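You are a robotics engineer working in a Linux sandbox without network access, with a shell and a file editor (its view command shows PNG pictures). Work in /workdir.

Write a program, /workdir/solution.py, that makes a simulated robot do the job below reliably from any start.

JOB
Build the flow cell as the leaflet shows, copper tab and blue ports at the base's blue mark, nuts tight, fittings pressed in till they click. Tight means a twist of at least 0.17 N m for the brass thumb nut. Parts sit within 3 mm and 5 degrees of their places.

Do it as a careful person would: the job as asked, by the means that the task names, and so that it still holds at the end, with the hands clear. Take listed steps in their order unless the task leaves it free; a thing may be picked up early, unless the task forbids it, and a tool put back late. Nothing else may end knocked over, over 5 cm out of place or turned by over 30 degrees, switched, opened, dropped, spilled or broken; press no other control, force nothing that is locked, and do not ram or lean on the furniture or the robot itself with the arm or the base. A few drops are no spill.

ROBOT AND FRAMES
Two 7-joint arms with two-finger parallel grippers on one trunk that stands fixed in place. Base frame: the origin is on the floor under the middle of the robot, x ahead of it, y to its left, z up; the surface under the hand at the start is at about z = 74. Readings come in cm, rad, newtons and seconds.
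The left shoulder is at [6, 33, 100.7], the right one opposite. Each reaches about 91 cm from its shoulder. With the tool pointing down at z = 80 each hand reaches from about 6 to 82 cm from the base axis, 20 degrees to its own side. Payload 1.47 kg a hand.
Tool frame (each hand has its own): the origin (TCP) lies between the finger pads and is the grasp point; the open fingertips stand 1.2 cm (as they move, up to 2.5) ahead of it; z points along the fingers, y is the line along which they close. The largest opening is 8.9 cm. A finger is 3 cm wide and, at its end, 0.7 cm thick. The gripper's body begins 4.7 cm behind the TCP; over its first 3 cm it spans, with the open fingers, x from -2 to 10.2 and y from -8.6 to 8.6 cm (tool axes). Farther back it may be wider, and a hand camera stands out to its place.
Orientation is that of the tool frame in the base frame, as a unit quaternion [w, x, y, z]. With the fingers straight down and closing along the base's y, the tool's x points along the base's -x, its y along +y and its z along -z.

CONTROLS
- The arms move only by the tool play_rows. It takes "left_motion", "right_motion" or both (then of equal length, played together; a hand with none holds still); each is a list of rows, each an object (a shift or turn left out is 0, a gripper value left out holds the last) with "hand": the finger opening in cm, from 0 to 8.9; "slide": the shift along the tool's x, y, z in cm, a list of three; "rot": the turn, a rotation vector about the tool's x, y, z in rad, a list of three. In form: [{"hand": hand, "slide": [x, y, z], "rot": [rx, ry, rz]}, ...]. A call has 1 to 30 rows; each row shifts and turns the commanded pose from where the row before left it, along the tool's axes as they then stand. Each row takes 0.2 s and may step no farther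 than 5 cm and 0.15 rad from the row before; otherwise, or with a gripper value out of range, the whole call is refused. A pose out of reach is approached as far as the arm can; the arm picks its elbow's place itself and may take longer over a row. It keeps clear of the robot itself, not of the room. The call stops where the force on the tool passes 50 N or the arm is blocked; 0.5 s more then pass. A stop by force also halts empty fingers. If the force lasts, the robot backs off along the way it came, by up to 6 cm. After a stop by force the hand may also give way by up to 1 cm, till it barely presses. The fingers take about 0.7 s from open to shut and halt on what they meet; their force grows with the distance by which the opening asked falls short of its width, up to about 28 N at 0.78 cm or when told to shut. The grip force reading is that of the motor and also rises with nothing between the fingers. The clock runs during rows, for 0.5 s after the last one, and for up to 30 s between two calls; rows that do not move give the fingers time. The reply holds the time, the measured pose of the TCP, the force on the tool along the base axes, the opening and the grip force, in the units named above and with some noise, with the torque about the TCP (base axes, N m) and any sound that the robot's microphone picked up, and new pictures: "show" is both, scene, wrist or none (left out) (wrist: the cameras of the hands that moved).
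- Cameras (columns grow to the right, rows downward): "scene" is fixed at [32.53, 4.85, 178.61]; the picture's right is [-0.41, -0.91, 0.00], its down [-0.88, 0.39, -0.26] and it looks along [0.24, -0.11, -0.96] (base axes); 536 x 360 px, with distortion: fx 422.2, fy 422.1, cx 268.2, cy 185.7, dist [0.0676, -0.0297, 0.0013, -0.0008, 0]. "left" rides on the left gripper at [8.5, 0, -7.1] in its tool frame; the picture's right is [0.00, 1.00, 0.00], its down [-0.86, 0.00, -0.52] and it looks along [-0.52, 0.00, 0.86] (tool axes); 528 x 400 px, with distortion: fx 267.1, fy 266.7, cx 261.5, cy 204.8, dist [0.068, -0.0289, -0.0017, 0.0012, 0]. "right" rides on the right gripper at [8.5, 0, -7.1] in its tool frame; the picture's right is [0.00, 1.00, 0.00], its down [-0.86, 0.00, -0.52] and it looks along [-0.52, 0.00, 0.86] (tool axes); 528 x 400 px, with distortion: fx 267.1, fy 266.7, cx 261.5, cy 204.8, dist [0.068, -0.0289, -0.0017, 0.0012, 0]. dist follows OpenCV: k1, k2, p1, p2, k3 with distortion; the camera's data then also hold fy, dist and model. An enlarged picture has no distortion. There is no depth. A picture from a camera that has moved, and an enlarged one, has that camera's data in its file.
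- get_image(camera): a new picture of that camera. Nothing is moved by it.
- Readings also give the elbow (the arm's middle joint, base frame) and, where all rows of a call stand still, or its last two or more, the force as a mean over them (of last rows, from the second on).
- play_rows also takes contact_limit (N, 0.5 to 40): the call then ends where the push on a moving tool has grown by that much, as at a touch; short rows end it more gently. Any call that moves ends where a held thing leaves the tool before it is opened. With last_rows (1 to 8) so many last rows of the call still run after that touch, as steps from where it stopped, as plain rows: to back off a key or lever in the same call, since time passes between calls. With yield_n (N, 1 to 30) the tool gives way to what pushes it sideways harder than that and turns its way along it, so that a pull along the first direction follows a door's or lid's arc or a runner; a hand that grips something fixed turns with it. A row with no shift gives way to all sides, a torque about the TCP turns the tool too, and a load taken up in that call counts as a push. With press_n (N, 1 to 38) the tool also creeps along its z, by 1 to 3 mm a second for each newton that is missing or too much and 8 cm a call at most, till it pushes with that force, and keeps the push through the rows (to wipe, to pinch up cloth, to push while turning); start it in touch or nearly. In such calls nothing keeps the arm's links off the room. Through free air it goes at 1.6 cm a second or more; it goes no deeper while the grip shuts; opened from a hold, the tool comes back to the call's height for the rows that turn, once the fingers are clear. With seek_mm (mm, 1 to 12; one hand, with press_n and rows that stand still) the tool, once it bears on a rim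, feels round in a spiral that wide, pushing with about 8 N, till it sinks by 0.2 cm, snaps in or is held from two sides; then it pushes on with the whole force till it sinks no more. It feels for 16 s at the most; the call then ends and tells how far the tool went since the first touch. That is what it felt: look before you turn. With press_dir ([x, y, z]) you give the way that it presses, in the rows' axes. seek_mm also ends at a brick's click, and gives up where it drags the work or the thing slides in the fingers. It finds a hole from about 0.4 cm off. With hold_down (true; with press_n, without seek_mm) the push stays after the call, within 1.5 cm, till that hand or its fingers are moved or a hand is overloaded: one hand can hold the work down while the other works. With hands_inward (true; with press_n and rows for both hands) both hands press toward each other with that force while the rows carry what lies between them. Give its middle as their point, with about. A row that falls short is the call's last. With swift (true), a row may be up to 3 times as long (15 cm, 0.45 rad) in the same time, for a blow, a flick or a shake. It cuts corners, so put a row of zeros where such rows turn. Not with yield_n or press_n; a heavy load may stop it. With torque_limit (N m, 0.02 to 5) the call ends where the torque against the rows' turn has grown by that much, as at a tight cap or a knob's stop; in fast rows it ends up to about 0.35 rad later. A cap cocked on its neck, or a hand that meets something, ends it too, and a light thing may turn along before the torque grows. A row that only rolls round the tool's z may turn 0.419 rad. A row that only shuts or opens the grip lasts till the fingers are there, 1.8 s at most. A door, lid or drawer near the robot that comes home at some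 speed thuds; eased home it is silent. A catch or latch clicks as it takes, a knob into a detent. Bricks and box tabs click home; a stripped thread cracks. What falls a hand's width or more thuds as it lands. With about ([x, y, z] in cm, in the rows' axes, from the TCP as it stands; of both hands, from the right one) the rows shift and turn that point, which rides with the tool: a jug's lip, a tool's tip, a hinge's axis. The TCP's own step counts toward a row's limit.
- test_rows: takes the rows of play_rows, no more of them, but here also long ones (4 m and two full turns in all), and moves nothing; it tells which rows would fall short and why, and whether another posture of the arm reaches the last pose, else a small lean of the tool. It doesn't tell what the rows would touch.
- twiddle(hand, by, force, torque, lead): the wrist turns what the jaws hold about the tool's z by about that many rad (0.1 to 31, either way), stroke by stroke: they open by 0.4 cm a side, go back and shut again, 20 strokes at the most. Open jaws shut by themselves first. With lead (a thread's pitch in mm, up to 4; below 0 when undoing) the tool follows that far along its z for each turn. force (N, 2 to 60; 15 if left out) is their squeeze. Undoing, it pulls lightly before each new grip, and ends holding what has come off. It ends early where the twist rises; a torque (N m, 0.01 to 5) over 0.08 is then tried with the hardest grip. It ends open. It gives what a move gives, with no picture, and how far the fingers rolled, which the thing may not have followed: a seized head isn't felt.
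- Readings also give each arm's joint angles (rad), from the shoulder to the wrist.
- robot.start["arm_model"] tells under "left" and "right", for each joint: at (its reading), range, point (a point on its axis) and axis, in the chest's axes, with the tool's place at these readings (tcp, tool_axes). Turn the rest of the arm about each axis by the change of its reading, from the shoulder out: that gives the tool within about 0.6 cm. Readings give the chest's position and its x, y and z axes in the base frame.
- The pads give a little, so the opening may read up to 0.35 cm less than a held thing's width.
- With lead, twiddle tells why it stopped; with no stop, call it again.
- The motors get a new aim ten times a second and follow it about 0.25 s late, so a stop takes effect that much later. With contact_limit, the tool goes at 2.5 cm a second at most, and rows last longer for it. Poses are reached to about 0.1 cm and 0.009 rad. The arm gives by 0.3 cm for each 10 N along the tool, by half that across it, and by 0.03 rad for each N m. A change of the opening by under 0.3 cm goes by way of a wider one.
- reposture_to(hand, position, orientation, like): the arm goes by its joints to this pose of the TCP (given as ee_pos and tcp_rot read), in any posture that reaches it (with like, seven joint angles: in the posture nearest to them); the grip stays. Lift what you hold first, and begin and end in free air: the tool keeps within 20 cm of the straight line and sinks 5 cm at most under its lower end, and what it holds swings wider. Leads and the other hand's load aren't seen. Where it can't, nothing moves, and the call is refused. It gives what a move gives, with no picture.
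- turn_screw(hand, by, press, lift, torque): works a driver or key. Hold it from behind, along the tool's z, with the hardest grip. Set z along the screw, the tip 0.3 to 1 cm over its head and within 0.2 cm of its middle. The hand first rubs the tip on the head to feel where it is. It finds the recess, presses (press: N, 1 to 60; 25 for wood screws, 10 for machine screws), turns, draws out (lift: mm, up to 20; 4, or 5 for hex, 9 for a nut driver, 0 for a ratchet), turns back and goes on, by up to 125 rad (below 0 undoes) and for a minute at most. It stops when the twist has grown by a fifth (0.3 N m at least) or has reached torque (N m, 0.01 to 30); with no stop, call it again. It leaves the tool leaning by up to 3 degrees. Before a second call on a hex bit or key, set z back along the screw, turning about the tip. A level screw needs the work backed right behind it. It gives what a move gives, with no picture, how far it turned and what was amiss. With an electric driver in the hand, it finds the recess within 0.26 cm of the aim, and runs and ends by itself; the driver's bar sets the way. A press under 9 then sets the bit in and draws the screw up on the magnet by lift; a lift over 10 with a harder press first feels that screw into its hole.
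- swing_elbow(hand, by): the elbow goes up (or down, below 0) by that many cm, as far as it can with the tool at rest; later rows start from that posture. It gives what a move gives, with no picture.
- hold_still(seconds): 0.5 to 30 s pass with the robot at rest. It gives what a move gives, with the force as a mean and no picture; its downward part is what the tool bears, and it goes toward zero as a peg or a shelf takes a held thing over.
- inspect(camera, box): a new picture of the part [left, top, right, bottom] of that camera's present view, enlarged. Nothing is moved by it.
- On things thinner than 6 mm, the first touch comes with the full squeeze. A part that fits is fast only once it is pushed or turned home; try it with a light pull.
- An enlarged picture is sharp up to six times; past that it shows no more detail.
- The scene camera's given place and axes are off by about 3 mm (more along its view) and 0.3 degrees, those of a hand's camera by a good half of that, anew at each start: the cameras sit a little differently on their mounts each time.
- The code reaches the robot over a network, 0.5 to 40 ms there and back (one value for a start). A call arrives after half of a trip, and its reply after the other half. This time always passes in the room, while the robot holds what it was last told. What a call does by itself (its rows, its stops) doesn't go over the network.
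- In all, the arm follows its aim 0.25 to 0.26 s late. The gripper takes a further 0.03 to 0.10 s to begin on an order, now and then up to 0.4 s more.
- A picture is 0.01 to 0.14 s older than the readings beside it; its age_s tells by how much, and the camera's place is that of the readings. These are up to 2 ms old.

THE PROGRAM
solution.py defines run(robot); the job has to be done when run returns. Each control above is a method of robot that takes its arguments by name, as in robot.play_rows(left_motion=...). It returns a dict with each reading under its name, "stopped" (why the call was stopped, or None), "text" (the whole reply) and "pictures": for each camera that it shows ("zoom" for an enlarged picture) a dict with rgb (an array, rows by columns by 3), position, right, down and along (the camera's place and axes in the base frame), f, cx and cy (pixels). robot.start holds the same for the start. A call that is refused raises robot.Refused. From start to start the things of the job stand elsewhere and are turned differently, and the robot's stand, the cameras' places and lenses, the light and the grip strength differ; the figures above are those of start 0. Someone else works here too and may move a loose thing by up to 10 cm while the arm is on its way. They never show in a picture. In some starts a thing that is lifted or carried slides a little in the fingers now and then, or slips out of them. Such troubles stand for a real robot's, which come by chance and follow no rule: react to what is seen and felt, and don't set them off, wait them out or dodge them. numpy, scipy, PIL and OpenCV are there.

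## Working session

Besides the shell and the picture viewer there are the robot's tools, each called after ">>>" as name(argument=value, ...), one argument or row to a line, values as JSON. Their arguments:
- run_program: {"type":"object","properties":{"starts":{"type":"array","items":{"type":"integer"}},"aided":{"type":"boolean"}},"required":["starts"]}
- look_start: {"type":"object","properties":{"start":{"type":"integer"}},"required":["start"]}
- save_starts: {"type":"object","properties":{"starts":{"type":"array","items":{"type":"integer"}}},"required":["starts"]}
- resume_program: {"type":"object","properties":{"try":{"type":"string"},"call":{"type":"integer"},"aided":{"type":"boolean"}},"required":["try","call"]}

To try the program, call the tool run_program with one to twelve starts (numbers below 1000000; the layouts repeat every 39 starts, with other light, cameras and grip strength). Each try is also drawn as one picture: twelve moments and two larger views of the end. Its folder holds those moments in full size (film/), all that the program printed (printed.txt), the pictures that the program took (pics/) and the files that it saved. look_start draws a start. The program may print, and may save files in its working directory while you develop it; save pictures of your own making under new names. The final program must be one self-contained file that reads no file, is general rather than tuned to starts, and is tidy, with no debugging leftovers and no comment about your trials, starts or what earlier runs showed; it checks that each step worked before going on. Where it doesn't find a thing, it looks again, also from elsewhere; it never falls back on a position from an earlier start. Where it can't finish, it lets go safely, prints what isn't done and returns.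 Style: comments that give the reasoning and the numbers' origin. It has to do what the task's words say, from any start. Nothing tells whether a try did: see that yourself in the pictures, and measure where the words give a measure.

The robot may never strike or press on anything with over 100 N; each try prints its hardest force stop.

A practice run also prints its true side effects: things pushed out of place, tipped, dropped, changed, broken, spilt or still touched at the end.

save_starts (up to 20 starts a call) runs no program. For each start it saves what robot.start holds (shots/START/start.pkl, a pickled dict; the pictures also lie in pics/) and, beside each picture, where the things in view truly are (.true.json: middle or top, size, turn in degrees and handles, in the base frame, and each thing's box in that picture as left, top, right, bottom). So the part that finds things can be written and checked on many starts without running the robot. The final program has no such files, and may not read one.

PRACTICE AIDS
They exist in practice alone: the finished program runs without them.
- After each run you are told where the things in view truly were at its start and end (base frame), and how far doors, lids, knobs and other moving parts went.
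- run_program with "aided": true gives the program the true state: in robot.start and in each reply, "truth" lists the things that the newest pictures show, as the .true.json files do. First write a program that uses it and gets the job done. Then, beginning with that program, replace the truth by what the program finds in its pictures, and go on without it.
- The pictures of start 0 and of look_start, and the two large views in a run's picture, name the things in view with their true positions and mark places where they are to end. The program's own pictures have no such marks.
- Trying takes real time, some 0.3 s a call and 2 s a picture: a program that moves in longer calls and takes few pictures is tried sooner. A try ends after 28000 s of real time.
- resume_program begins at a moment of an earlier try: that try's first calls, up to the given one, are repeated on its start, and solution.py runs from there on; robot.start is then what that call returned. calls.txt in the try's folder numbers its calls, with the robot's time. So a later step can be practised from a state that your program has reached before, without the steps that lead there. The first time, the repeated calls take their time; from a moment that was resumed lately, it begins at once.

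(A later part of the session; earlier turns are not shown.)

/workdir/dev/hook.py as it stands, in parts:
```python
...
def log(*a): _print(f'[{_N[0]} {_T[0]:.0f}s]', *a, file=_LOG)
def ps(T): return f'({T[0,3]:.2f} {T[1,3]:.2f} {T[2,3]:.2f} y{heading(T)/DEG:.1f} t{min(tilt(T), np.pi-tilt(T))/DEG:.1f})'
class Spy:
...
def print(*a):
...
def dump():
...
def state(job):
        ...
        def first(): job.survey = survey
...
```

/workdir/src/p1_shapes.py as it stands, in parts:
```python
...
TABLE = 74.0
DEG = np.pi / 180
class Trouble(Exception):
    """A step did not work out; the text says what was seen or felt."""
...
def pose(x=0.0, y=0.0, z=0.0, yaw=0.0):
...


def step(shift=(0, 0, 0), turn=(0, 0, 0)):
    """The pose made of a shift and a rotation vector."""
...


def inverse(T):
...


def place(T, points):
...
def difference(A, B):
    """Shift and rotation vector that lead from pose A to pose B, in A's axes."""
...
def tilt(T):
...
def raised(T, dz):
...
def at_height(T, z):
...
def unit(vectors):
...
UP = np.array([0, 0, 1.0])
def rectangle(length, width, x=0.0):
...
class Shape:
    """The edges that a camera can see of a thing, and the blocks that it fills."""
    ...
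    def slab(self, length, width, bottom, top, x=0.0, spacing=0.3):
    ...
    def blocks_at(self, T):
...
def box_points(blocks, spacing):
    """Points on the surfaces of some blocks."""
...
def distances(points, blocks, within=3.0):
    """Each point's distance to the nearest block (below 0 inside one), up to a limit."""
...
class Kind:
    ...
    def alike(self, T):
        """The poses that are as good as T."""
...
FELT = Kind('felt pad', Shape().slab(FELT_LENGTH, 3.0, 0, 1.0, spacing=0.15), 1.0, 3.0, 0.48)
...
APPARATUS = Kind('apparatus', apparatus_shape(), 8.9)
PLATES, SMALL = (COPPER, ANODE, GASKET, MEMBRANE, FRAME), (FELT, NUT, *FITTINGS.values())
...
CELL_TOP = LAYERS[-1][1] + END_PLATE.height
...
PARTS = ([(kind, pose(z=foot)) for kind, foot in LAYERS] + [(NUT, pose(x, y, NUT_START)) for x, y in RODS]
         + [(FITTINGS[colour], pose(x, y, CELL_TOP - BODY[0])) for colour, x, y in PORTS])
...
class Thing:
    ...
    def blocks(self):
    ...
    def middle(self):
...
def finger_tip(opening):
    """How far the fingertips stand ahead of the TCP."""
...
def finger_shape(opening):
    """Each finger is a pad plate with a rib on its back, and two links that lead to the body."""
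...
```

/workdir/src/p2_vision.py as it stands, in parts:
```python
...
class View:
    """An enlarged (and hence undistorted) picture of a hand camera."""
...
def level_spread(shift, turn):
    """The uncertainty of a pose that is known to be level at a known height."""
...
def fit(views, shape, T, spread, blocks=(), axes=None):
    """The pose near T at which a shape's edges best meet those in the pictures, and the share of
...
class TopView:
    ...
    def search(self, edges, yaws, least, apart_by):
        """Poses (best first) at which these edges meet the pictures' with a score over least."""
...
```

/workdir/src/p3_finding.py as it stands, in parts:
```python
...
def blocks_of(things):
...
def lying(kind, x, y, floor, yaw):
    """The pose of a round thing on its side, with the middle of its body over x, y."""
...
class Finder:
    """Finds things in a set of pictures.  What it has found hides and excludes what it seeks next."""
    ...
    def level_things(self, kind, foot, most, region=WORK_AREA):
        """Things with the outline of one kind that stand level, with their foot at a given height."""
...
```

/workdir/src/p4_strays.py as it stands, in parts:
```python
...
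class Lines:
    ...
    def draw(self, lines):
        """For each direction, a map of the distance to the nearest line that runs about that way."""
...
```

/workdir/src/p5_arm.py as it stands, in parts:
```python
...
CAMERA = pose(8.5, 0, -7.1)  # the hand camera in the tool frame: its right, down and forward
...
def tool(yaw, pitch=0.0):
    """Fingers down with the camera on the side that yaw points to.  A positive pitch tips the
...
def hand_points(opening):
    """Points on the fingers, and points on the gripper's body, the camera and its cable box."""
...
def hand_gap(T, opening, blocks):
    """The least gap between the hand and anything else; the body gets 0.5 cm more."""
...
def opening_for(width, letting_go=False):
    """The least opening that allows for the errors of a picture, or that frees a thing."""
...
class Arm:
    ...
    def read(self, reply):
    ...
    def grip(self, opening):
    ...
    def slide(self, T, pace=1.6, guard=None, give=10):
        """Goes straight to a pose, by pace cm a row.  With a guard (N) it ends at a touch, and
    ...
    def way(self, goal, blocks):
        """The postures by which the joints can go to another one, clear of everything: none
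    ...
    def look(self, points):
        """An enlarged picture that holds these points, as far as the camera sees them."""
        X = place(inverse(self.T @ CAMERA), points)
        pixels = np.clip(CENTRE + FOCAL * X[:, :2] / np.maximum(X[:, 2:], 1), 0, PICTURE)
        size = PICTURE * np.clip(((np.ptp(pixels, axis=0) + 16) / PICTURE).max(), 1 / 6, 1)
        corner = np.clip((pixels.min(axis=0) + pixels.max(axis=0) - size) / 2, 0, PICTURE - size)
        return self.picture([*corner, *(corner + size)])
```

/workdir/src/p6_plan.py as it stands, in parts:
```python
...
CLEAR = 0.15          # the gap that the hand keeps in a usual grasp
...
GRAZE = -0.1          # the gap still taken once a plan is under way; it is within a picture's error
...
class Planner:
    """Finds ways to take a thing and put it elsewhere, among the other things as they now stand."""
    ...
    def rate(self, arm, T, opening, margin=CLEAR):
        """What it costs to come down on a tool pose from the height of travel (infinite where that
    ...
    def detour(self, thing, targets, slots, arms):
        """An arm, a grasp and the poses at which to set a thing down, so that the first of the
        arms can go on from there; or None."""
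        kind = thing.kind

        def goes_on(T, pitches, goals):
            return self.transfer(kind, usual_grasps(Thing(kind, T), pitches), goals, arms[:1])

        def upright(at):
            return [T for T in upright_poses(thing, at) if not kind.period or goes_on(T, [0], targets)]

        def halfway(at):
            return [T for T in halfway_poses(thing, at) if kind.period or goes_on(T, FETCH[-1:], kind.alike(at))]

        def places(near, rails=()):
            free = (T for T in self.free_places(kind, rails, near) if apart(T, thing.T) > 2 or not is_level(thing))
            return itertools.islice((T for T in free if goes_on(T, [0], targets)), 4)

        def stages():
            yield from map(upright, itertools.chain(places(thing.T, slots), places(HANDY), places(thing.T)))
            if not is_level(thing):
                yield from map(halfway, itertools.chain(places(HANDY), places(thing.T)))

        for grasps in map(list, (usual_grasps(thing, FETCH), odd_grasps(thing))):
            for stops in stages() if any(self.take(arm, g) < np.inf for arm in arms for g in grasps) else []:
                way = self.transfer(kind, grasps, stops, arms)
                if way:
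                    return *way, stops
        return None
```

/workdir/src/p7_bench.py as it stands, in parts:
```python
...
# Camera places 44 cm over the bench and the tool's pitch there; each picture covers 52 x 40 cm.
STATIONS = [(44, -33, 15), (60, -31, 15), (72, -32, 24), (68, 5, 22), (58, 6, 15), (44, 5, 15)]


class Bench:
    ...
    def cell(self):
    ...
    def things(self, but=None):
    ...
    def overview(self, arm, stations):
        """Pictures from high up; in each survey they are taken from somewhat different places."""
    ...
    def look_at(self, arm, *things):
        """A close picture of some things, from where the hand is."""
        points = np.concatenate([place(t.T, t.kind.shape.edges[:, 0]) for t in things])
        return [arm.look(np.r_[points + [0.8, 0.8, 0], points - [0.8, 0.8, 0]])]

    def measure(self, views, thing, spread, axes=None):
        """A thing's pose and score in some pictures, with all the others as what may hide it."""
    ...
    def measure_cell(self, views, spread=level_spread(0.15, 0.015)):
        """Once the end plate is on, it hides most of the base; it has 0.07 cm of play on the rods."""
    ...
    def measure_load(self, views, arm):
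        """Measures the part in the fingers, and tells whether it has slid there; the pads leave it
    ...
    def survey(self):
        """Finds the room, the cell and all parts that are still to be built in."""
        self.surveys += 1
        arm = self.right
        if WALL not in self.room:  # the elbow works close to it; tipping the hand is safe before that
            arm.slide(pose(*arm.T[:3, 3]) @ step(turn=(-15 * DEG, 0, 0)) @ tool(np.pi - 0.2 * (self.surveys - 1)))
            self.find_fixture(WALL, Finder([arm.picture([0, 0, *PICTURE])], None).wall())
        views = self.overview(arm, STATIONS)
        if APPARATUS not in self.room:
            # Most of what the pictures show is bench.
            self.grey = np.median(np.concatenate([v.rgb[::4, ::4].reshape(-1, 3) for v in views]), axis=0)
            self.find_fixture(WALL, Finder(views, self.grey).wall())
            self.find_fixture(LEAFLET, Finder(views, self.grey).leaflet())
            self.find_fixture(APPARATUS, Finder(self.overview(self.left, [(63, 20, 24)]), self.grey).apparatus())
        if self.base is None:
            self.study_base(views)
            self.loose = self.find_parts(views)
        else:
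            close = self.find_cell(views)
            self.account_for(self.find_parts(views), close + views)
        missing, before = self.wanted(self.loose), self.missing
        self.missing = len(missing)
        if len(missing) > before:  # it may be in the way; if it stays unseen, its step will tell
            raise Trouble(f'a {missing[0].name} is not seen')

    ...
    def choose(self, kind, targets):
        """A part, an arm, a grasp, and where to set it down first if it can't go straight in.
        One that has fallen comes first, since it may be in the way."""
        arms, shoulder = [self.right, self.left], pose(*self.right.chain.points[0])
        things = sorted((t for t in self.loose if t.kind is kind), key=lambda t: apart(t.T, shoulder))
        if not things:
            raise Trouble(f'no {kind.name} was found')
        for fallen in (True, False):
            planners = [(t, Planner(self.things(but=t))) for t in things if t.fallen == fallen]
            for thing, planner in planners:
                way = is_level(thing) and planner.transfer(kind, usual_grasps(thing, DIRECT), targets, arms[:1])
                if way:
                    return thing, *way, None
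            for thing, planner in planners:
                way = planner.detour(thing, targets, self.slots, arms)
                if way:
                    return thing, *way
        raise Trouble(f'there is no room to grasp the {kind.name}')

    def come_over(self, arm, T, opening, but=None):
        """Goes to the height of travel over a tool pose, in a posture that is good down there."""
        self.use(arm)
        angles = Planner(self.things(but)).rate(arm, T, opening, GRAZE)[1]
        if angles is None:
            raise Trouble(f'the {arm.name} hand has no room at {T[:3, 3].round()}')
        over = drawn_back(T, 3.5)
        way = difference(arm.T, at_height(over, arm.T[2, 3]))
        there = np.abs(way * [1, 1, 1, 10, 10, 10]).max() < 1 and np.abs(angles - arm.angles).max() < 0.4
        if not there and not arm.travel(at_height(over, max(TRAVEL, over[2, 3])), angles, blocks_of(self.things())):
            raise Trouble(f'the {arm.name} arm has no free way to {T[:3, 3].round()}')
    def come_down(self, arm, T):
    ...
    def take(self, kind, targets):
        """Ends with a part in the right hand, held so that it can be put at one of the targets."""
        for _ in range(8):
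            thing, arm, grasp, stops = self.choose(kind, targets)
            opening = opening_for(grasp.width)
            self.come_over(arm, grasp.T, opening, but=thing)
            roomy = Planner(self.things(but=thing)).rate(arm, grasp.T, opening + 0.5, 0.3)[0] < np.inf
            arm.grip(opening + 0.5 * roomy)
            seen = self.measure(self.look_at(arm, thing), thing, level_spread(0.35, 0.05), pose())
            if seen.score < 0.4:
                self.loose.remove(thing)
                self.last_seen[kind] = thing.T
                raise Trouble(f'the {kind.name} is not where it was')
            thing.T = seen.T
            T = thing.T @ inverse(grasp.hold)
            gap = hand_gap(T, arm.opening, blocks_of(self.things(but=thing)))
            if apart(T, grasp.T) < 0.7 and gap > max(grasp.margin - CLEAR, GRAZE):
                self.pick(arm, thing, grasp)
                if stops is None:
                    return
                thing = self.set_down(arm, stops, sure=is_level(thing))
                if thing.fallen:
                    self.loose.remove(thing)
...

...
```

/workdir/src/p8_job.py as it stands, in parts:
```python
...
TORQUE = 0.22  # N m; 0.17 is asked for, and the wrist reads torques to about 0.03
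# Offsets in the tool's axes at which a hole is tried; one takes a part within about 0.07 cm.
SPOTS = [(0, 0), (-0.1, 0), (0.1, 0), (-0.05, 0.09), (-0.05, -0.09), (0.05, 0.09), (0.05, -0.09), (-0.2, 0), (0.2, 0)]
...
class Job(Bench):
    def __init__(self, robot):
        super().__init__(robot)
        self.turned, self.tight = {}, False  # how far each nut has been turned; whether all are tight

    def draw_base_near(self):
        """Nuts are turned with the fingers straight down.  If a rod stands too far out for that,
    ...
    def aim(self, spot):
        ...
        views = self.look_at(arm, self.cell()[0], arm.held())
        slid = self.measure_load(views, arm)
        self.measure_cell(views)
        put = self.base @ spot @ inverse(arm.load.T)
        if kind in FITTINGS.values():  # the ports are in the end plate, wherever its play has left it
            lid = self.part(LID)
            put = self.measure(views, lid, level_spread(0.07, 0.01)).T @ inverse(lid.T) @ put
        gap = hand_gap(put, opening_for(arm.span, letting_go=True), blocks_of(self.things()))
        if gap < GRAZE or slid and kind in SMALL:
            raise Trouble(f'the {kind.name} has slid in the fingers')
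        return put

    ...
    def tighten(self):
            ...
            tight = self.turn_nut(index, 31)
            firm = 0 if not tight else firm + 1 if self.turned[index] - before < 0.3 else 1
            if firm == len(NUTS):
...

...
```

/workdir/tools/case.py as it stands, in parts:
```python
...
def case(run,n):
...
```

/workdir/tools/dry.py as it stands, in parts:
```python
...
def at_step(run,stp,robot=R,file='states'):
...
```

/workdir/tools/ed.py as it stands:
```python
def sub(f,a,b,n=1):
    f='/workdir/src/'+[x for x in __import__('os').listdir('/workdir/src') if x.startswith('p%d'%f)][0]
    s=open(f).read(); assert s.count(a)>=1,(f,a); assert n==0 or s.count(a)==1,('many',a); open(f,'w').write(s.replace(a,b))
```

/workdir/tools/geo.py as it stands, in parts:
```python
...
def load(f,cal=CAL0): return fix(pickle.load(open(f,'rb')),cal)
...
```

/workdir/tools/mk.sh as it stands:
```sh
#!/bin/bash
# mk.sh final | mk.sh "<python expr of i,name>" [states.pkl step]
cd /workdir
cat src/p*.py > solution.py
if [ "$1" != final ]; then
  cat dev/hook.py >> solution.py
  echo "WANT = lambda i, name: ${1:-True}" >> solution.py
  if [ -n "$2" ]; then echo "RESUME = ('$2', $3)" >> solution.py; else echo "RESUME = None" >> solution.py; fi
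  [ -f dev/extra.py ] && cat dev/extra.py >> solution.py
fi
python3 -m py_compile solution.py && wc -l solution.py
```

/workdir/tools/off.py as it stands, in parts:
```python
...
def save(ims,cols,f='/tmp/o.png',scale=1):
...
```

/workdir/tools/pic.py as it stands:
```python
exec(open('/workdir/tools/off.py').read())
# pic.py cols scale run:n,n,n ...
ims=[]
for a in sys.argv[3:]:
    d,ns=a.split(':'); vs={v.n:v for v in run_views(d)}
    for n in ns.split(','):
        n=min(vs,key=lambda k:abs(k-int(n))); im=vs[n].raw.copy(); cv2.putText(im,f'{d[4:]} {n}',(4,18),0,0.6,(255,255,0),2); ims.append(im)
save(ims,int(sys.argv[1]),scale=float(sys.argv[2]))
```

```bash
cd /workdir && cat > /tmp/t.py <<'EOF'
exec(open('/workdir/tools/case.py').read())
import re
D=[]
for f in sorted(glob.glob('/workdir/runs/026_start*/log.txt')):
    run=f.split('/')[-2]; ns=sorted({int(l[1:].split()[0]) for l in open(f) if re.search(r'measure felt pad \(\S+ \S+ 8[3-7]',l)})[:3]
    P={p['n']:p for p in pickle.load(open(f'/workdir/runs/{run}/pics.pkl','rb')) if p['n'] in ns}
    for n,p in P.items():
        if np.pi-tilt(p['T'])>0.03: continue
        p['rgb']=cv2.imdecode(p['rgb'],1); v=View(p,p['mount'],finger_shape(p['width']).blocks_at(p['T'])); v.tool=p['T']; D.append((run[-2:],n,v))
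print(len(D))
for L,W,b,t in [(4,3,0,1),(3.9,3,0,1),(4,2.9,0,1),(3.9,2.9,0,1),(3.92,2.92,0.04,0.96),(3.86,2.9,0.05,0.95),(3.92,2.86,0.04,0.96)]:
    sh=Shape().slab(L,W,b,t,spacing=0.15); o=[]
    for run,n,v in D:
        T=v.tool@pose(z=2.94)@step(turn=(np.pi,0,0))
        (A,a),(B,c)=[fit([v],sh,T,np.array([x,0.06,z,0.005,turn,0.005]),(),v.tool) for x,z,turn in ((0.03,0.12,0.02),(0.6,0.6,0.2))]
        o.append((a,c,*difference(T,A)[[0,2]],*difference(T,B)[[0,2,4]]))
    o=np.array(o); print((L,W,b,t),'near',o[:,0].mean().round(2),o[:,0].min().round(2),'far-near',(o[:,1]-o[:,0]).mean().round(2),(o[:,1]-o[:,0]).max().round(2),'mean',o[:,2:].mean(0),'sd',o[:,2:].std(0))
EOF
python3 /tmp/t.py
```

```text
14
(4, 3, 0, 1) near 0.6 0.36 far-near 0.07 0.19 mean [-0.003 -0.036  0.027 -0.162  0.12 ] sd [0.006 0.05  0.279 0.161 0.089]
(3.9, 3, 0, 1) near 0.61 0.3 far-near 0.06 0.17 mean [ 0.004 -0.029  0.043 -0.122  0.132] sd [0.005 0.056 0.275 0.131 0.113]
(4, 2.9, 0, 1) near 0.62 0.43 far-near 0.04 0.17 mean [ 0.007 -0.018  0.26   0.064  0.088] sd [0.005 0.052 0.219 0.104 0.096]
(3.9, 2.9, 0, 1) near 0.63 0.4 far-near 0.03 0.13 mean [ 0.013 -0.014  0.236  0.067  0.101] sd [0.007 0.053 0.246 0.108 0.098]
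(3.92, 2.92, 0.04, 0.96) near 0.62 0.31 far-near 0.05 0.15 mean [0.011 0.007 0.274 0.128 0.11 ] sd [0.007 0.055 0.249 0.13  0.095]
(3.86, 2.9, 0.05, 0.95) near 0.57 0.26 far-near 0.1 0.18 mean [0.011 0.045 0.274 0.16  0.134] sd [0.012 0.062 0.201 0.086 0.135]
(3.92, 2.86, 0.04, 0.96) near 0.56 0.29 far-near 0.12 0.19 mean [0.017 0.03  0.373 0.215 0.092] sd [0.015 0.056 0.241 0.104 0.099]
```

```bash
cd /workdir && python3 tools/pic.py 3 0.8 026_start46:973,975,977,979,968,966; cat > /tmp/t.py <<'EOF'
exec(open('/workdir/tools/case.py').read())
job=at_step('026_start46',998,file='choices'); th=job.loose[0]
print([t.kind.name for t in job.loose], (inverse(job.base)@th.T).round(2), place(inverse(job.base),th.middle()))
EOF
python3 /tmp/t.py
```

```text
['blue fitting'] [[ 0.    0.33  0.94  2.75]
 [-0.    0.94 -0.33 -4.62]
 [-1.   -0.    0.    0.67]
 [ 0.    0.    0.    1.  ]] [ 4.305 -5.162  0.671]
```

View /tmp/o.png

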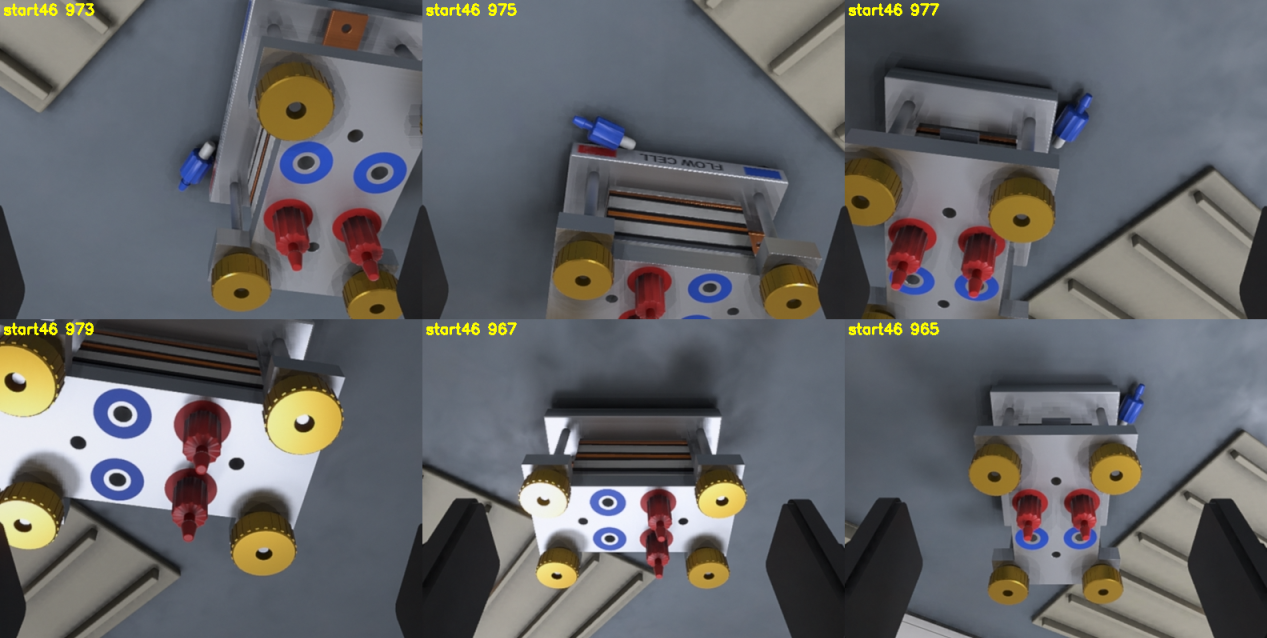

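```bash
cd /workdir && cat > /tmp/e.py <<'EOF'
exec(open('/workdir/tools/ed.py').read())
sub(5,"X = place(inverse(self.T @ CAMERA), points)","X = place(inverse(self.T @ CAMERA @ self.mount), points)")
sub(7,"return [arm.look(np.r_[points + [0.8, 0.8, 0], points - [0.8, 0.8, 0]])]","return [arm.look(np.concatenate([points + [x, y, 0] for x, y in rectangle(1.4, 1.4)]))]")
sub(8,"firm + 1 if self.turned[index] - before < 0.3 else 1","firm + 1 if self.turned[index] - before < FIRM else 1")
sub(8,"# Offsets in the tool's axes","FIRM = 0.7     # the fingers roll by up to 0.55 rad on a nut that does not turn\n# Offsets in the tool's axes")
sub(8,"""        self.turned, self.tight = {}, False  # how far each nut has been turned; whether all are tight
""","""        self.turned, self.tight = {}, False  # how far each nut has been turned; whether all are tight
        self.doubted = None                  # the kind of part that last seemed to sit wrong in the fingers
""")
sub(8,"""        slid = self.measure_load(views, arm)
        self.measure_cell(views)
""","""        self.measure_cell(views)
        # The felt does not show against the black gasket.  It is left to the touch, and so is a
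        # part that has been taken anew on a picture's word.
        if kind not in (FELT, self.doubted):
            self.doubted = kind
            if self.measure_load(views, arm) and kind in SMALL:
                raise Trouble(f'the {kind.name} has slid in the fingers')
        self.doubted = None
""")
sub(8,"""        gap = hand_gap(put, opening_for(arm.span, letting_go=True), blocks_of(self.things()))
        if gap < GRAZE or slid and kind in SMALL:
            raise Trouble(f'the {kind.name} has slid in the fingers')
""","""        if hand_gap(put, opening_for(arm.span, letting_go=True), blocks_of(self.things())) < GRAZE:
            raise Trouble(f'the {kind.name} cannot be put in as it is held')
""")
sub(7,"""            seen = self.measure(self.look_at(arm, thing), thing, level_spread(0.35, 0.05), pose())
""","""            # The left camera's mount is not measured, so its distances are off by some 0.15 cm.
            spread = [0.35, 0.35, 0.15 * (arm is self.left), 0, 0, 0.05]
            seen = self.measure(self.look_at(arm, thing), thing, spread, pose())
""")
sub(7,"            thing.T = seen.T\n","            thing.T = at_height(seen.T, thing.T[2, 3])\n")
sub(6,"""                if way:
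                    return *way, stops
        return None
""",'''                if way:
                    return *way, stops
        return None

    def ways_out(self, thing):
        """The level shifts that are free for a thing, those that leave it the most room first."""
        points, lengths, ways = box_points(thing.blocks(), 0.5) + 0.25 * UP, np.arange(0, 10.1, 0.5), []
        for bearing in np.arange(24) * 15 * DEG:
            along = pose(yaw=bearing)[:3, 0]
            gaps = np.array([distances(points + length * along, self.blocks, 4.0).min() for length in lengths])
            free = np.minimum.accumulate(gaps) > min(gaps[0], 0) - 0.15
            ways += [(0.2 * length - gap, length * along) for length, gap in zip(lengths[free], gaps) if length >= 2]
        return [shift for _, shift in sorted(ways, key=lambda way: way[0])]

    def shove(self, thing, arm):
        """For a thing that is too hemmed in for any grasp: the tool poses between which the shut
        fingertips push it into the open; or None.  The hand's attitudes are drawn at random."""
        fingers, shifts, random = hand_points(0.0)[0], self.ways_out(thing), np.random.default_rng(0)
        floor = box_points(thing.blocks(), 0.5)[:, 2].min()
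        for share in np.linspace(0.02, 1, 6000) ** 2 if shifts else []:
            shift = shifts[int(random.uniform(0, share) * len(shifts))]
            T = tool(random.uniform(0, 2 * np.pi)) @ step(turn=(*random.uniform(-0.7, 0.7, 2), 0))
            tips = thing.middle() + np.cross(UP, unit(shift)) * random.uniform(-1, 1)
            T = pose(*tips - place(T, UP * finger_tip(0))) @ T
            T = raised(T, floor + 0.12 - place(T, fingers)[:, 2].min())
            gaps = (distances(place(T, fingers) - back * unit(shift), thing.blocks()).min() for back in np.arange(0, 9, 0.3))
            if next(gaps) < -0.4 * min(thing.kind.height, 0.7):  # the fingers take it squarely
                start = step(-0.3 * next((i + 1 for i, gap in enumerate(gaps) if gap > 0.25), 30) * unit(shift)) @ T
                path = [step(part * shift) @ start for part in np.linspace(0, 1 + 0.3 / np.linalg.norm(shift), 8)]
                if (all(hand_gap(raised(S, 0.1), 0.0, self.blocks) > CLEAR for S in path)
                        and all(self.rate(arm, S, 0.0, 0.05)[0] < np.inf for S in path[::7])):
                    return path[::7]
        return None
''')
EOF
python3 /tmp/e.py; cat > /tmp/t.py <<'EOF'
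exec(open('/workdir/tools/case.py').read())
job=at_step('026_start46',998,file='choices'); th=job.loose[0]; B=job.base; rng=np.random.default_rng(int(sys.argv[1]))
def test(name,T):
    th.T=T; t=time.time(); pl=Planner(job.things(but=th)); p=pl.shove(th,job.right); t1=time.time()-t
    txt='None' if p is None else 'start %s shift %s tilt %.0f'%(place(inverse(B),place(p[0],UP*2.45)).round(1),(p[1]-p[0])[:3,3]@B[:3,:3],180-tilt(p[0])/DEG)
    t=time.time(); way=pl.detour(th,th.kind.alike(B@PARTS[-1][1]),job.slots,[job.right,job.left])
    print(name,place(inverse(B),th.middle()).round(1),(th.T[:3,2]@B[:3,:3]).round(1),txt,'%.0fs'%t1,'| grasp',bool(way),'%.0fs'%(time.time()-t),flush=True)
def rand(floor,xs,ys):
    pl=Planner(job.things(but=th))
    while True:
        T=B@lying(th.kind,rng.uniform(*xs),rng.choice([-1,1])*rng.uniform(*ys),floor+0.05,rng.uniform(0,6.3))
        P=box_points(th.kind.shape.blocks_at(T),0.3); g=distances(P+0.3*UP,pl.blocks).min()
        if -0.02<g<(0.25 if floor<3 else 9): return T
if sys.argv[1]=='0': test('real',th.T)
for i in range(3): test('side',rand(0,(-6,6),(4.8,5.6)))
for i in range(2): test('end',rand(0,(6.5,7.3),(0,4)))
for i in range(2): test('ledge',rand(1.6,(-3,3),(3.1,4.0)))
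for i in range(3): test('lid',rand(CELL_TOP,(-5.5,5.5),(0,2.4)))
EOF
(timeout 560 python3 /tmp/t.py 0 > /tmp/d1.txt 2>&1 & timeout 560 python3 /tmp/t.py 1 > /tmp/d2.txt 2>&1; wait); cat /tmp/d1.txt /tmp/d2.txt
```

```text
real [ 4.3 -5.2  0.7] [ 0.9 -0.3  0. ] start [ 0.7 -5.2  0.6] shift [ 7.76  -0.784  0.   ] tilt 35 81s | grasp False 15s
side [ 3.8 -5.5  0.7] [-0.8 -0.6  0. ] start [ 1.1 -4.8  1.2] shift [ 7.263 -0.734  0.   ] tilt 45 49s | grasp False 16s
side [-2.4 -5.1  0.7] [1.  0.2 0. ] None 197s | grasp False 17s
side [ 5.  -5.2  0.7] [-1.   0.2  0. ] start [ 2.1 -5.8  0.9] shift [9.18  1.492 0.   ] tilt 39 98s | grasp False 14s
side [-4.2 -5.5  0.7] [-0.9  0.5  0. ] start [-1.8 -5.4  1.2] shift [-2.288  0.231  0.   ] tilt 40 130s | grasp False 17s
side [-1.4 -5.3  0.7] [-0.9  0.4  0. ] start [-4.7 -4.9  1.3] shift [ 2.786 -0.282  0.   ] tilt 45 190s | grasp False 15s
```

```bash
cd /workdir && cat > /tmp/e.py <<'EOF'
s=open('/workdir/src/p6_plan.py').read()
s=s[:s.index('    def ways_out(')]+'''    def ways_out(self, thing):
        """For each way that a thing is free to slide, the room that it gains and the best shift."""
        points, lengths = box_points(thing.blocks(), 0.5) + 0.25 * UP, np.arange(0, 10.1, 0.5)
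        for bearing in np.arange(24) * 15 * DEG:
            shifts = lengths[:, None] * pose(yaw=bearing)[:3, 0]
            gaps = np.array([distances(points + shift, self.blocks, 4.0).min() for shift in shifts])
            gains = (gaps - gaps[0] - 0.15 * lengths) * (np.minimum.accumulate(gaps) > min(gaps[0], 0) - 0.15)
            if gains.max() > 0.3:
                yield gains.max(), shifts[gains.argmax()]

    def shove(self, thing, arm):
        """For a thing that is too hemmed in for any grasp: the tool poses by which the shut
        fingertips come up to it and push it into the open; or None."""
        fingers, ways, random = hand_points(0.0)[0], list(self.ways_out(thing)), np.random.default_rng(0)
        floor, best, most = box_points(thing.blocks(), 0.5)[:, 2].min(), None, -np.inf

        def gap(T):
            return distances(place(T, fingers[fingers[:, 2] > 0]), thing.blocks(), 9.0).min()

        for _ in range(2500):
            side = pose(*thing.middle(), random.uniform(0, 2 * np.pi))
            T = tool(random.uniform(0, 2 * np.pi)) @ step(turn=(*random.uniform(-0.7, 0.7, 2), 0))
            T = side @ pose(-9, random.uniform(-1.2, 1.2)) @ T @ pose(z=-finger_tip(0))
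            T, inward = raised(T, floor + 0.12 - place(T, fingers)[:, 2].min()), side[:3, 0]
            for _ in range(4):
                T = step(inward * (gap(T) - 0.25)) @ T
            if gap(step(0.8 * inward) @ T) > -0.12 or hand_gap(T, 0.0, self.blocks) < 0.05:
                continue  # the fingers would only graze it, or have no room
            touch = step(0.5 * inward) @ T
            for gain, shift in ways:
                squareness = unit(shift) @ inward
                worth = gain + 6 * squareness + tilt(T)
                if squareness > 0.6 and worth > most and all(
                        hand_gap(step(part * shift) @ touch, 0.0, self.blocks) > 0.05 for part in np.linspace(0, 1, 7)):
                    path = [T, touch, step(shift) @ touch]
                    if all(self.rate(arm, S, 0.0, 0.05)[0] < np.inf for S in path[::2]):
                        best, most = path, worth
        return best
'''
open('/workdir/src/p6_plan.py','w').write(s)
EOF
python3 /tmp/e.py; sed -i "s/txt='None' if p is None else .*/txt='None' if p is None else 'start %s in %s shift %s tilt %.0f'%(place(inverse(B),place(p[0],UP*2.45)).round(1),((p[1]-p[0])[:3,3]@B[:3,:3]*2).round(1)[:2],((p[2]-p[1])[:3,3]@B[:3,:3]).round(1)[:2],180-tilt(p[0])\/DEG)/" /tmp/t.py; cp /tmp/t.py tools/shove_test.py
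(timeout 560 python3 /tmp/t.py 0 > /tmp/d1.txt 2>&1 & timeout 560 python3 /tmp/t.py 1 > /tmp/d2.txt 2>&1; wait); cat /tmp/d1.txt /tmp/d2.txt
```

```text
real [ 4.3 -5.2  0.7] [ 0.9 -0.3  0. ] start [ 2.5 -6.   0.8] in [1.  0.2] shift [ 7.5 -0.8] tilt 23 41s | grasp False 14s
side [ 3.8 -5.5  0.7] [-0.8 -0.6  0. ] start [ 1.  -5.2  0.9] in [ 0.9 -0.4] shift [ 5.6 -2.1] tilt 34 43s | grasp False 15s
side [-2.4 -5.1  0.7] [1.  0.2 0. ] start [-4.8 -6.6  1. ] in [0.8 0.5] shift [ 9.4 -3.5] tilt 34 45s | grasp False 16s
side [1.5 5.2 0.7] [ 1.  -0.3  0. ] start [4.5 6.  0.5] in [-1.   0.1] shift [-5.3  3.8] tilt 11 40s | grasp False 14s
end [6.9 2.1 0.7] [ 0.2 -1.   0. ] start [ 8.7 -1.2  0.8] in [-0.7  0.7] shift [-1.4  8.4] tilt 37 40s | grasp False 13s
end [ 7.2 -0.3  0.7] [ 0.6 -0.8  0. ] start [ 7.3 -3.6  0.6] in [0.3 1. ] shift [2.7 7. ] tilt 38 44s | grasp False 13s
ledge [-2.6  3.5  2.3] [ 1.  -0.2  0. ] start [0.8 3.7 2.4] in [-0.9 -0.4] shift [-8.9  3.4] tilt 40 44s | grasp False 41s
ledge [-1.4  3.9  2.3] [0.7 0.7 0. ] start [1.5 3.7 2.3] in [-0.9  0.5] shift [-6.5  4.7] tilt 38 42s | grasp True 51s
side [ 5.  -5.2  0.7] [-1.   0.2  0. ] start [ 2.7 -6.7  1. ] in [1.  0.2] shift [6.9 1.1] tilt 37 39s | grasp False 14s
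side [-4.2 -5.5  0.7] [-0.9  0.5  0. ] start [-0.8 -5.5  1.1] in [-1.  -0.3] shift [-0.3 -0.4] tilt 36 44s | grasp False 16s
side [-1.4 -5.3  0.7] [-0.9  0.4  0. ] start [-4.5 -5.4  0.7] in [ 1.  -0.1] shift [ 9.4 -3.5] tilt 36 46s | grasp False 16s
end [ 6.9 -3.4  0.7] [-0.1 -1.   0. ] start [ 4.7 -6.   1. ] in [0.8 0.6] shift [4.1 1.8] tilt 40 43s | grasp True 53s
end [ 6.9 -3.1  0.7] [-0.3  1.   0. ] start [8.1 0.  0.9] in [-0.2 -1. ] shift [ 1.1 -6.9] tilt 41 40s | grasp False 14s
ledge [-1.6  3.9  2.3] [-0.8  0.6  0. ] start [0.4 4.3 2.1] in [-1.  -0.1] shift [-9.4  3.5] tilt 26 43s | grasp True 58s
ledge [-1.1  3.5  2.3] [ 0.9 -0.3  0. ] start [1.8 3.9 2.2] in [-1.  -0.1] shift [-9.4  3.5] tilt 28 42s | grasp False 37s
```

```bash
cd /workdir && cat > /tmp/e.py <<'EOF'
exec(open('/workdir/tools/ed.py').read())
sub(6,"if gains.max() > 0.3:","if gains.max() > 1:")
sub(6,"range(2500)","range(1500)")
sub(6,"hand_gap(T, 0.0, self.blocks) < 0.05:","hand_gap(T, 0.0, self.blocks) < CLEAR:")
sub(6,"self.blocks) > 0.05 for part in np.linspace(0, 1, 7)):","self.blocks) > CLEAR for part in np.linspace(0, 1, 7)):")
sub(6,"self.rate(arm, S, 0.0, 0.05)[0]","self.rate(arm, S, 0.0)[0]")
sub(7,"""                if way:
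                    return thing, *way
        raise Trouble(f'there is no room to grasp the {kind.name}')
""",'''                if way:
                    return thing, *way
        self.push_out(max(things, key=lambda thing: thing.fallen))
        raise Trouble(f'there was no room to grasp the {kind.name}')

    def push_out(self, thing):
        """Pushes a part out of a corner, more gently than would shift the cell."""
        arm = self.right
        path = Planner(self.things(but=thing)).shove(thing, arm)
        if path:
            self.come_over(arm, path[0], 0.0, but=thing)
            arm.grip(0.0)
            self.come_down(arm, path[0])
            thing.fallen, self.last_seen[thing.kind] = True, path[-1]
            if not arm.slide(path[1], pace=0.15, guard=4):
                arm.slide(path[2], pace=0.3, guard=4)
''')
EOF
python3 /tmp/e.py; awk -F'[][ ]' '$2>=574 && $2<=584' runs/026_start53/log.txt | cut -c1-230; awk -F'[][ ]' '$2>=600 && $2<=625' runs/026_start53/log.txt | grep -E "CHOOSE|STRAY|measure|STEP"| cut -c1-230;  python3 tools/pic.py 3 0.8 026_start54:20,37 026_start53:579
```

```text
[574 1611s]     play r 6  [56.23, -14.11, 87.39] w 1.67 F [0.0, 0.6, -0.5] q3 0.0 q7 -0.2
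[575 1612s]     play r 2  [56.23, -14.06, 89.97] w 1.67 F [0.2, -0.1, -0.8] q3 0.0 q7 -0.2
[576 1612s]   measure end plate (58.36 -13.32 79.63 y-117.3 t0.0) d [ 0.05 -0.02  0.    0.    0.    0.01] score 0.81
[576 1612s]   measure base (58.38 -13.33 74.00 y-117.3 t0.0) d [-0.    0.02  0.    0.    0.   -0.02] score 0.77
[576 1612s]   measure red fitting (56.36 -13.92 80.19 y-117.3 t0.0) d [-0.   -0.02  0.06  0.    0.   -0.  ] score 0.81
[576 1612s] STEP 18 part 17 (red fitting)
[576 1612s] CHOOSE red fitting (84.81 -32.35 74.00 y0.0 t0.0)  right (84.49 -32.54 78.29 y-150.0 t24.0) w1.3  via (64.00 -32.00 74.00 y0.0 t0.0) cpu 4.9
[577 1620s]     repo r 0  [84.47, -32.48, 90.01] w 1.67 F [0.7, 0.2, -0.5] q3 -0.3 q7 2.4
[578 1622s]     play r 1  [84.49, -32.51, 90.03] w 2.59 F [-0.5, -0.6, -0.9] q3 -0.3 q7 2.4
[579 1622s]   measure red fitting (84.78 -32.32 74.00 y0.0 t0.0) d [-0.02  0.03  0.    0.    0.   -0.  ] score 0.80
[580 1623s]     play r 6  [84.48, -32.51, 81.72] w 2.59 F [0.8, 0.8, 0.2] q3 -0.3 q7 2.3
[581 1624s]     play r 10 {'contact_limit': 5} [84.55, -32.53, 81.74] w 2.59 F [0.3, 0.5, -0.1] q3 -0.3 q7 2.3 stopped in row 3 (right hand): the force on the tool changed by as much as was asked; the commanded pose now lies on th
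[581 1624s] PRINT the right hand met something on its way down; looking again
[582 1626s]     play r 6  [84.52, -32.58, 84.76] w 2.59 F [-0.5, 0.2, -0.5] q3 -0.3 q7 2.3
[583 1628s]     play r 4  [84.54, -32.55, 89.97] w 2.59 F [-0.7, 0.1, 0.1] q3 -0.3 q7 2.4
[584 1629s]     play r 1  [84.54, -32.56, 89.96] w 8.85 F [-0.5, -1.1, 0.3] q3 -0.3 q7 2.4
[606 1658s]   measure end plate (58.37 -13.34 79.63 y-117.3 t0.0) d [ 0.01 -0.01  0.    0.    0.   -0.07] score 0.71
[606 1658s]   measure base (58.41 -13.31 74.00 y-117.4 t0.0) d [-0.04  0.02  0.    0.    0.   -0.09] score 0.70
[606 1658s] STEP 18 part 17 (red fitting)
[606 1658s] CHOOSE red fitting (84.83 -32.30 74.00 y0.0 t0.0)  right (84.52 -32.48 78.29 y-150.0 t24.0) w1.3  via (64.00 -32.00 74.00 y0.0 t0.0) cpu 5.1
[609 1679s]   measure red fitting (84.81 -32.32 74.00 y0.0 t0.0) d [-0.03 -0.02  0.    0.    0.    0.  ] score 0.79
[617 1693s]   measure red fitting (63.94 -31.95 85.82 y150.2 t0.3) d [ 0.03 -0.05  0.05  0.12 -0.18 -0.  ] score 0.72
[617 1693s]   measure red fitting (63.90 -31.95 85.86 y150.1 t2.7) d [ 0.06 -0.03  0.09  1.25 -2.2   0.  ] score 0.74
[623 1706s] CHOOSE red fitting (64.00 -32.00 74.00 y150.0 t0.0)  right (64.00 -32.00 78.30 y-0.0 t0.0) w1.3  direct cpu 1.7
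```

View /tmp/o.png

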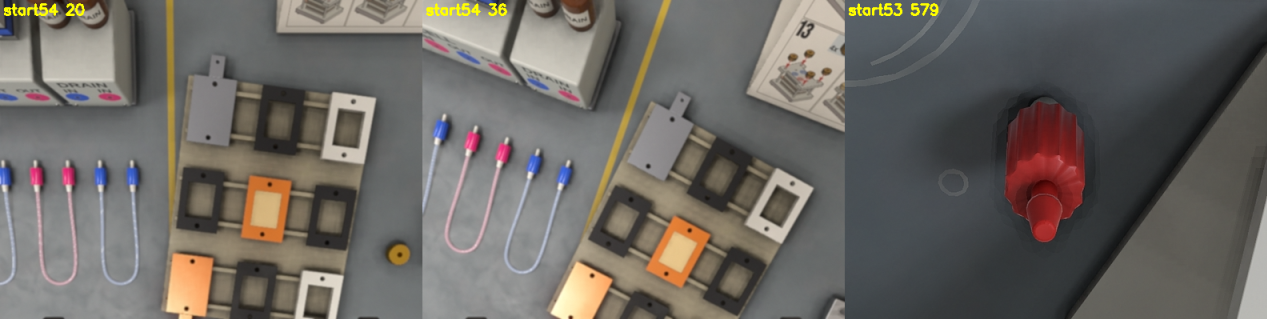

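```bash
cd /workdir && for s in 52 53 54 55 56 57 58 40 45 48 51 46; do echo -n "$s "; grep -m3 -E "^      (wall|leaflet|apparatus)" runs/026_start$s/log.txt | tr -d '\n' | tr -s ' '; echo; done; grep -c "CHOOSE.*odd" runs/026_start*/log.txt; python3 tools/pic.py 3 0.8 026_start46:20
```

```text
52  wall (44.80 -48.60 74.20 y0.0 t0.0) 1.00 leaflet (78.96 -9.35 74.23 y2.0 t1.5) 0.66 apparatus (75.64 32.31 74.00 y-0.1 t0.0) 0.74 
53  wall (45.80 -48.40 74.20 y0.0 t0.0) 1.00 leaflet (80.77 -8.30 74.26 y0.0 t1.0) 0.63 apparatus (75.73 32.49 74.00 y-0.0 t0.0) 0.74 
54  wall (55.80 -48.40 74.20 y0.0 t0.0) 1.00 leaflet (84.19 -8.86 74.29 y-0.0 t0.6) 0.53 apparatus (80.86 32.29 74.00 y0.1 t0.0) 0.84 
55  wall (38.80 -58.80 74.20 y2.5 t0.0) 1.00 leaflet (79.17 -20.32 74.25 y-3.5 t4.2) 0.63 apparatus (76.17 22.20 74.00 y-0.1 t0.0) 0.65 
56  wall (44.80 -49.20 74.20 y0.0 t0.0) 1.00 leaflet (80.32 -6.96 74.22 y0.4 t0.7) 0.59 apparatus (75.52 32.37 74.00 y-0.2 t0.0) 0.75 
57  wall (44.80 -54.00 74.20 y0.0 t0.0) 1.00 leaflet (84.08 -15.32 74.25 y3.3 t1.0) 0.60 apparatus (78.69 27.46 74.00 y-0.2 t0.0) 0.74 
58  wall (44.80 -49.20 74.20 y0.0 t0.0) 1.00 leaflet (77.85 -9.93 74.25 y0.1 t2.1) 0.66 apparatus (76.04 32.39 74.00 y-0.3 t0.0) 0.69 
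40  wall (63.00 -49.20 74.20 y0.0 t0.0) 1.00 leaflet (82.30 -6.94 74.24 y5.7 t1.2) 0.61 apparatus (81.09 32.33 74.00 y-0.1 t0.0) 0.89 
45  wall (58.00 -48.40 74.20 y0.0 t0.0) 1.00 leaflet (79.12 -6.54 74.20 y-0.5 t1.4) 0.61 apparatus (75.85 32.63 74.00 y0.1 t0.0) 0.75 
48  wall (45.20 -49.20 74.20 y0.0 t0.0) 1.00 leaflet (79.49 -8.56 74.23 y-0.0 t0.3) 0.59 apparatus (75.66 32.75 74.00 y-0.2 t0.0) 0.73 
51  wall (44.60 -58.40 74.20 y0.0 t0.0) 1.00 leaflet (80.79 -10.27 74.24 y2.5 t1.1) 0.59 apparatus (78.95 22.52 74.00 y-0.6 t0.0) 0.75 
46  wall (36.40 -49.40 74.20 y0.0 t0.0) 1.00 leaflet (78.70 -5.72 74.23 y-0.1 t1.2) 0.60 apparatus (80.61 12.82 74.00 y0.0 t0.0) 0.79 
runs/026_start40/log.txt:1
runs/026_start45/log.txt:1
runs/026_start46/log.txt:6
runs/026_start48/log.txt:2
runs/026_start51/log.txt:0
runs/026_start52/log.txt:2
runs/026_start53/log.txt:0
runs/026_start54/log.txt:0
runs/026_start55/log.txt:0
runs/026_start56/log.txt:0
runs/026_start57/log.txt:1
runs/026_start58/log.txt:1
```

```bash
cd /workdir && cat > /tmp/t.py <<'EOF'
exec(open('/workdir/tools/case.py').read())
ims=[]
for run in ('026_start46','026_start55','026_start54','026_start53'):
    S=pickle.load(open(f'/workdir/runs/{run}/states.pkl','rb')); S=S[min(S)]
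    P=[p for p in pickle.load(open(f'/workdir/runs/{run}/pics.pkl','rb')) if p['hand']=='left'][0]; P['rgb']=cv2.imdecode(P['rgb'],1)
    v=View(P,np.eye(4),finger_shape(8.9).blocks_at(P['T'])); f=Finder([v],S['grey'])
    b=f.level_things(APPARATUS, TABLE, 8, (60, 100, 12, 48)); print(run,[(ps(t.T),round(t.score,2)) for t in b])
    ims.append(draw(v,[(APPARATUS.shape,t.T) for t in b]))
save(ims,2)
EOF
python3 /tmp/t.py
```

```text
026_start46 [('(75.51 32.54 74.00 y0.1 t0.0)', 0.74), ('(66.93 20.04 74.00 y0.0 t0.0)', 0.55), ('(77.23 19.96 74.00 y-1.0 t0.0)', 0.42), ('(64.42 27.50 74.00 y0.1 t0.0)', 0.57), ('(74.71 27.47 74.00 y0.1 t0.0)', 0.59), ('(64.40 36.58 74.00 y-0.0 t0.0)', 0.41), ('(80.61 12.82 74.00 y0.0 t0.0)', 0.79)]
026_start55 [('(76.17 22.20 74.00 y-0.1 t0.0)', 0.65), ('(75.86 30.21 74.00 y-0.2 t0.0)', 0.57), ('(64.57 19.35 74.00 y0.1 t0.0)', 0.53), ('(64.54 31.58 74.00 y179.3 t0.0)', 0.43)]
026_start54 [('(64.12 17.67 74.00 y82.8 t0.0)', 0.49), ('(76.99 31.94 74.00 y89.8 t0.0)', 0.65), ('(64.95 27.26 74.00 y-0.1 t0.0)', 0.46), ('(72.40 17.10 74.00 y83.4 t0.0)', 0.58), ('(68.39 27.25 74.00 y-0.1 t0.0)', 0.6), ('(71.90 12.49 74.00 y84.0 t0.0)', 0.56)]
026_start53 [('(75.73 32.49 74.00 y-0.0 t0.0)', 0.74), ('(64.86 18.30 74.00 y105.7 t0.0)', 0.49), ('(64.48 27.42 74.00 y0.4 t0.0)', 0.56), ('(66.02 13.77 74.00 y104.1 t0.0)', 0.46), ('(74.76 27.43 74.00 y0.2 t0.0)', 0.68), ('(75.64 39.40 74.00 y1.9 t0.0)', 0.5)]
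```

View /tmp/o.png

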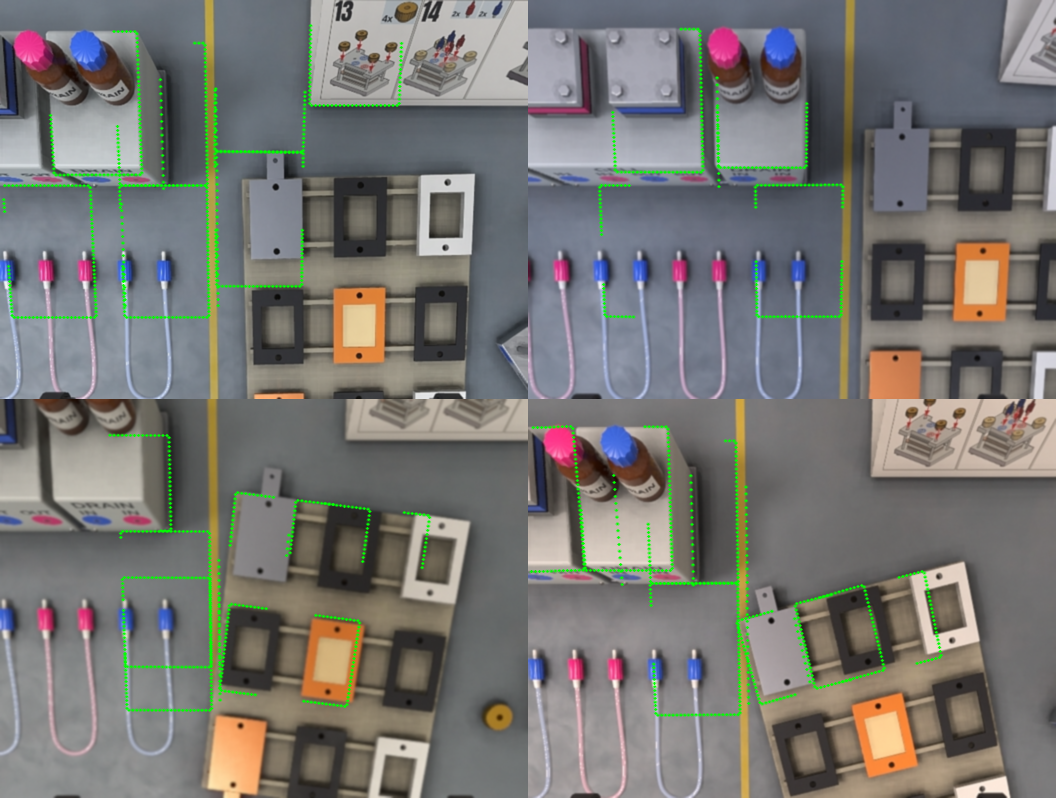

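```bash
cd /workdir && cat > /tmp/e.py <<'EOF'
exec(open('/workdir/tools/ed.py').read())
sub(7,"self.overview(self.left, [(63, 20, 24)])","self.overview(self.left, LEFT_STATIONS)")
sub(7,"(58, 6, 15), (44, 5, 15)]\n","(58, 6, 15), (44, 5, 15)]\nLEFT_STATIONS = [(64, 20, 24), (73, 27, 24), (68, 38, 24)]  # over the apparatus\n")
EOF
python3 /tmp/e.py; cat > dev/extra.py <<'EOF'
def study_base(job, views):
    _STATES[0] = state(job); pickle.dump(_STATES, open('states.pkl', 'wb')); print(ps(job.room[APPARATUS].T), job.room[APPARATUS].score); raise KeyboardInterrupt
Job.study_base = study_base
EOF
tools/mk.sh True
```

```text
2402 solution.py
```

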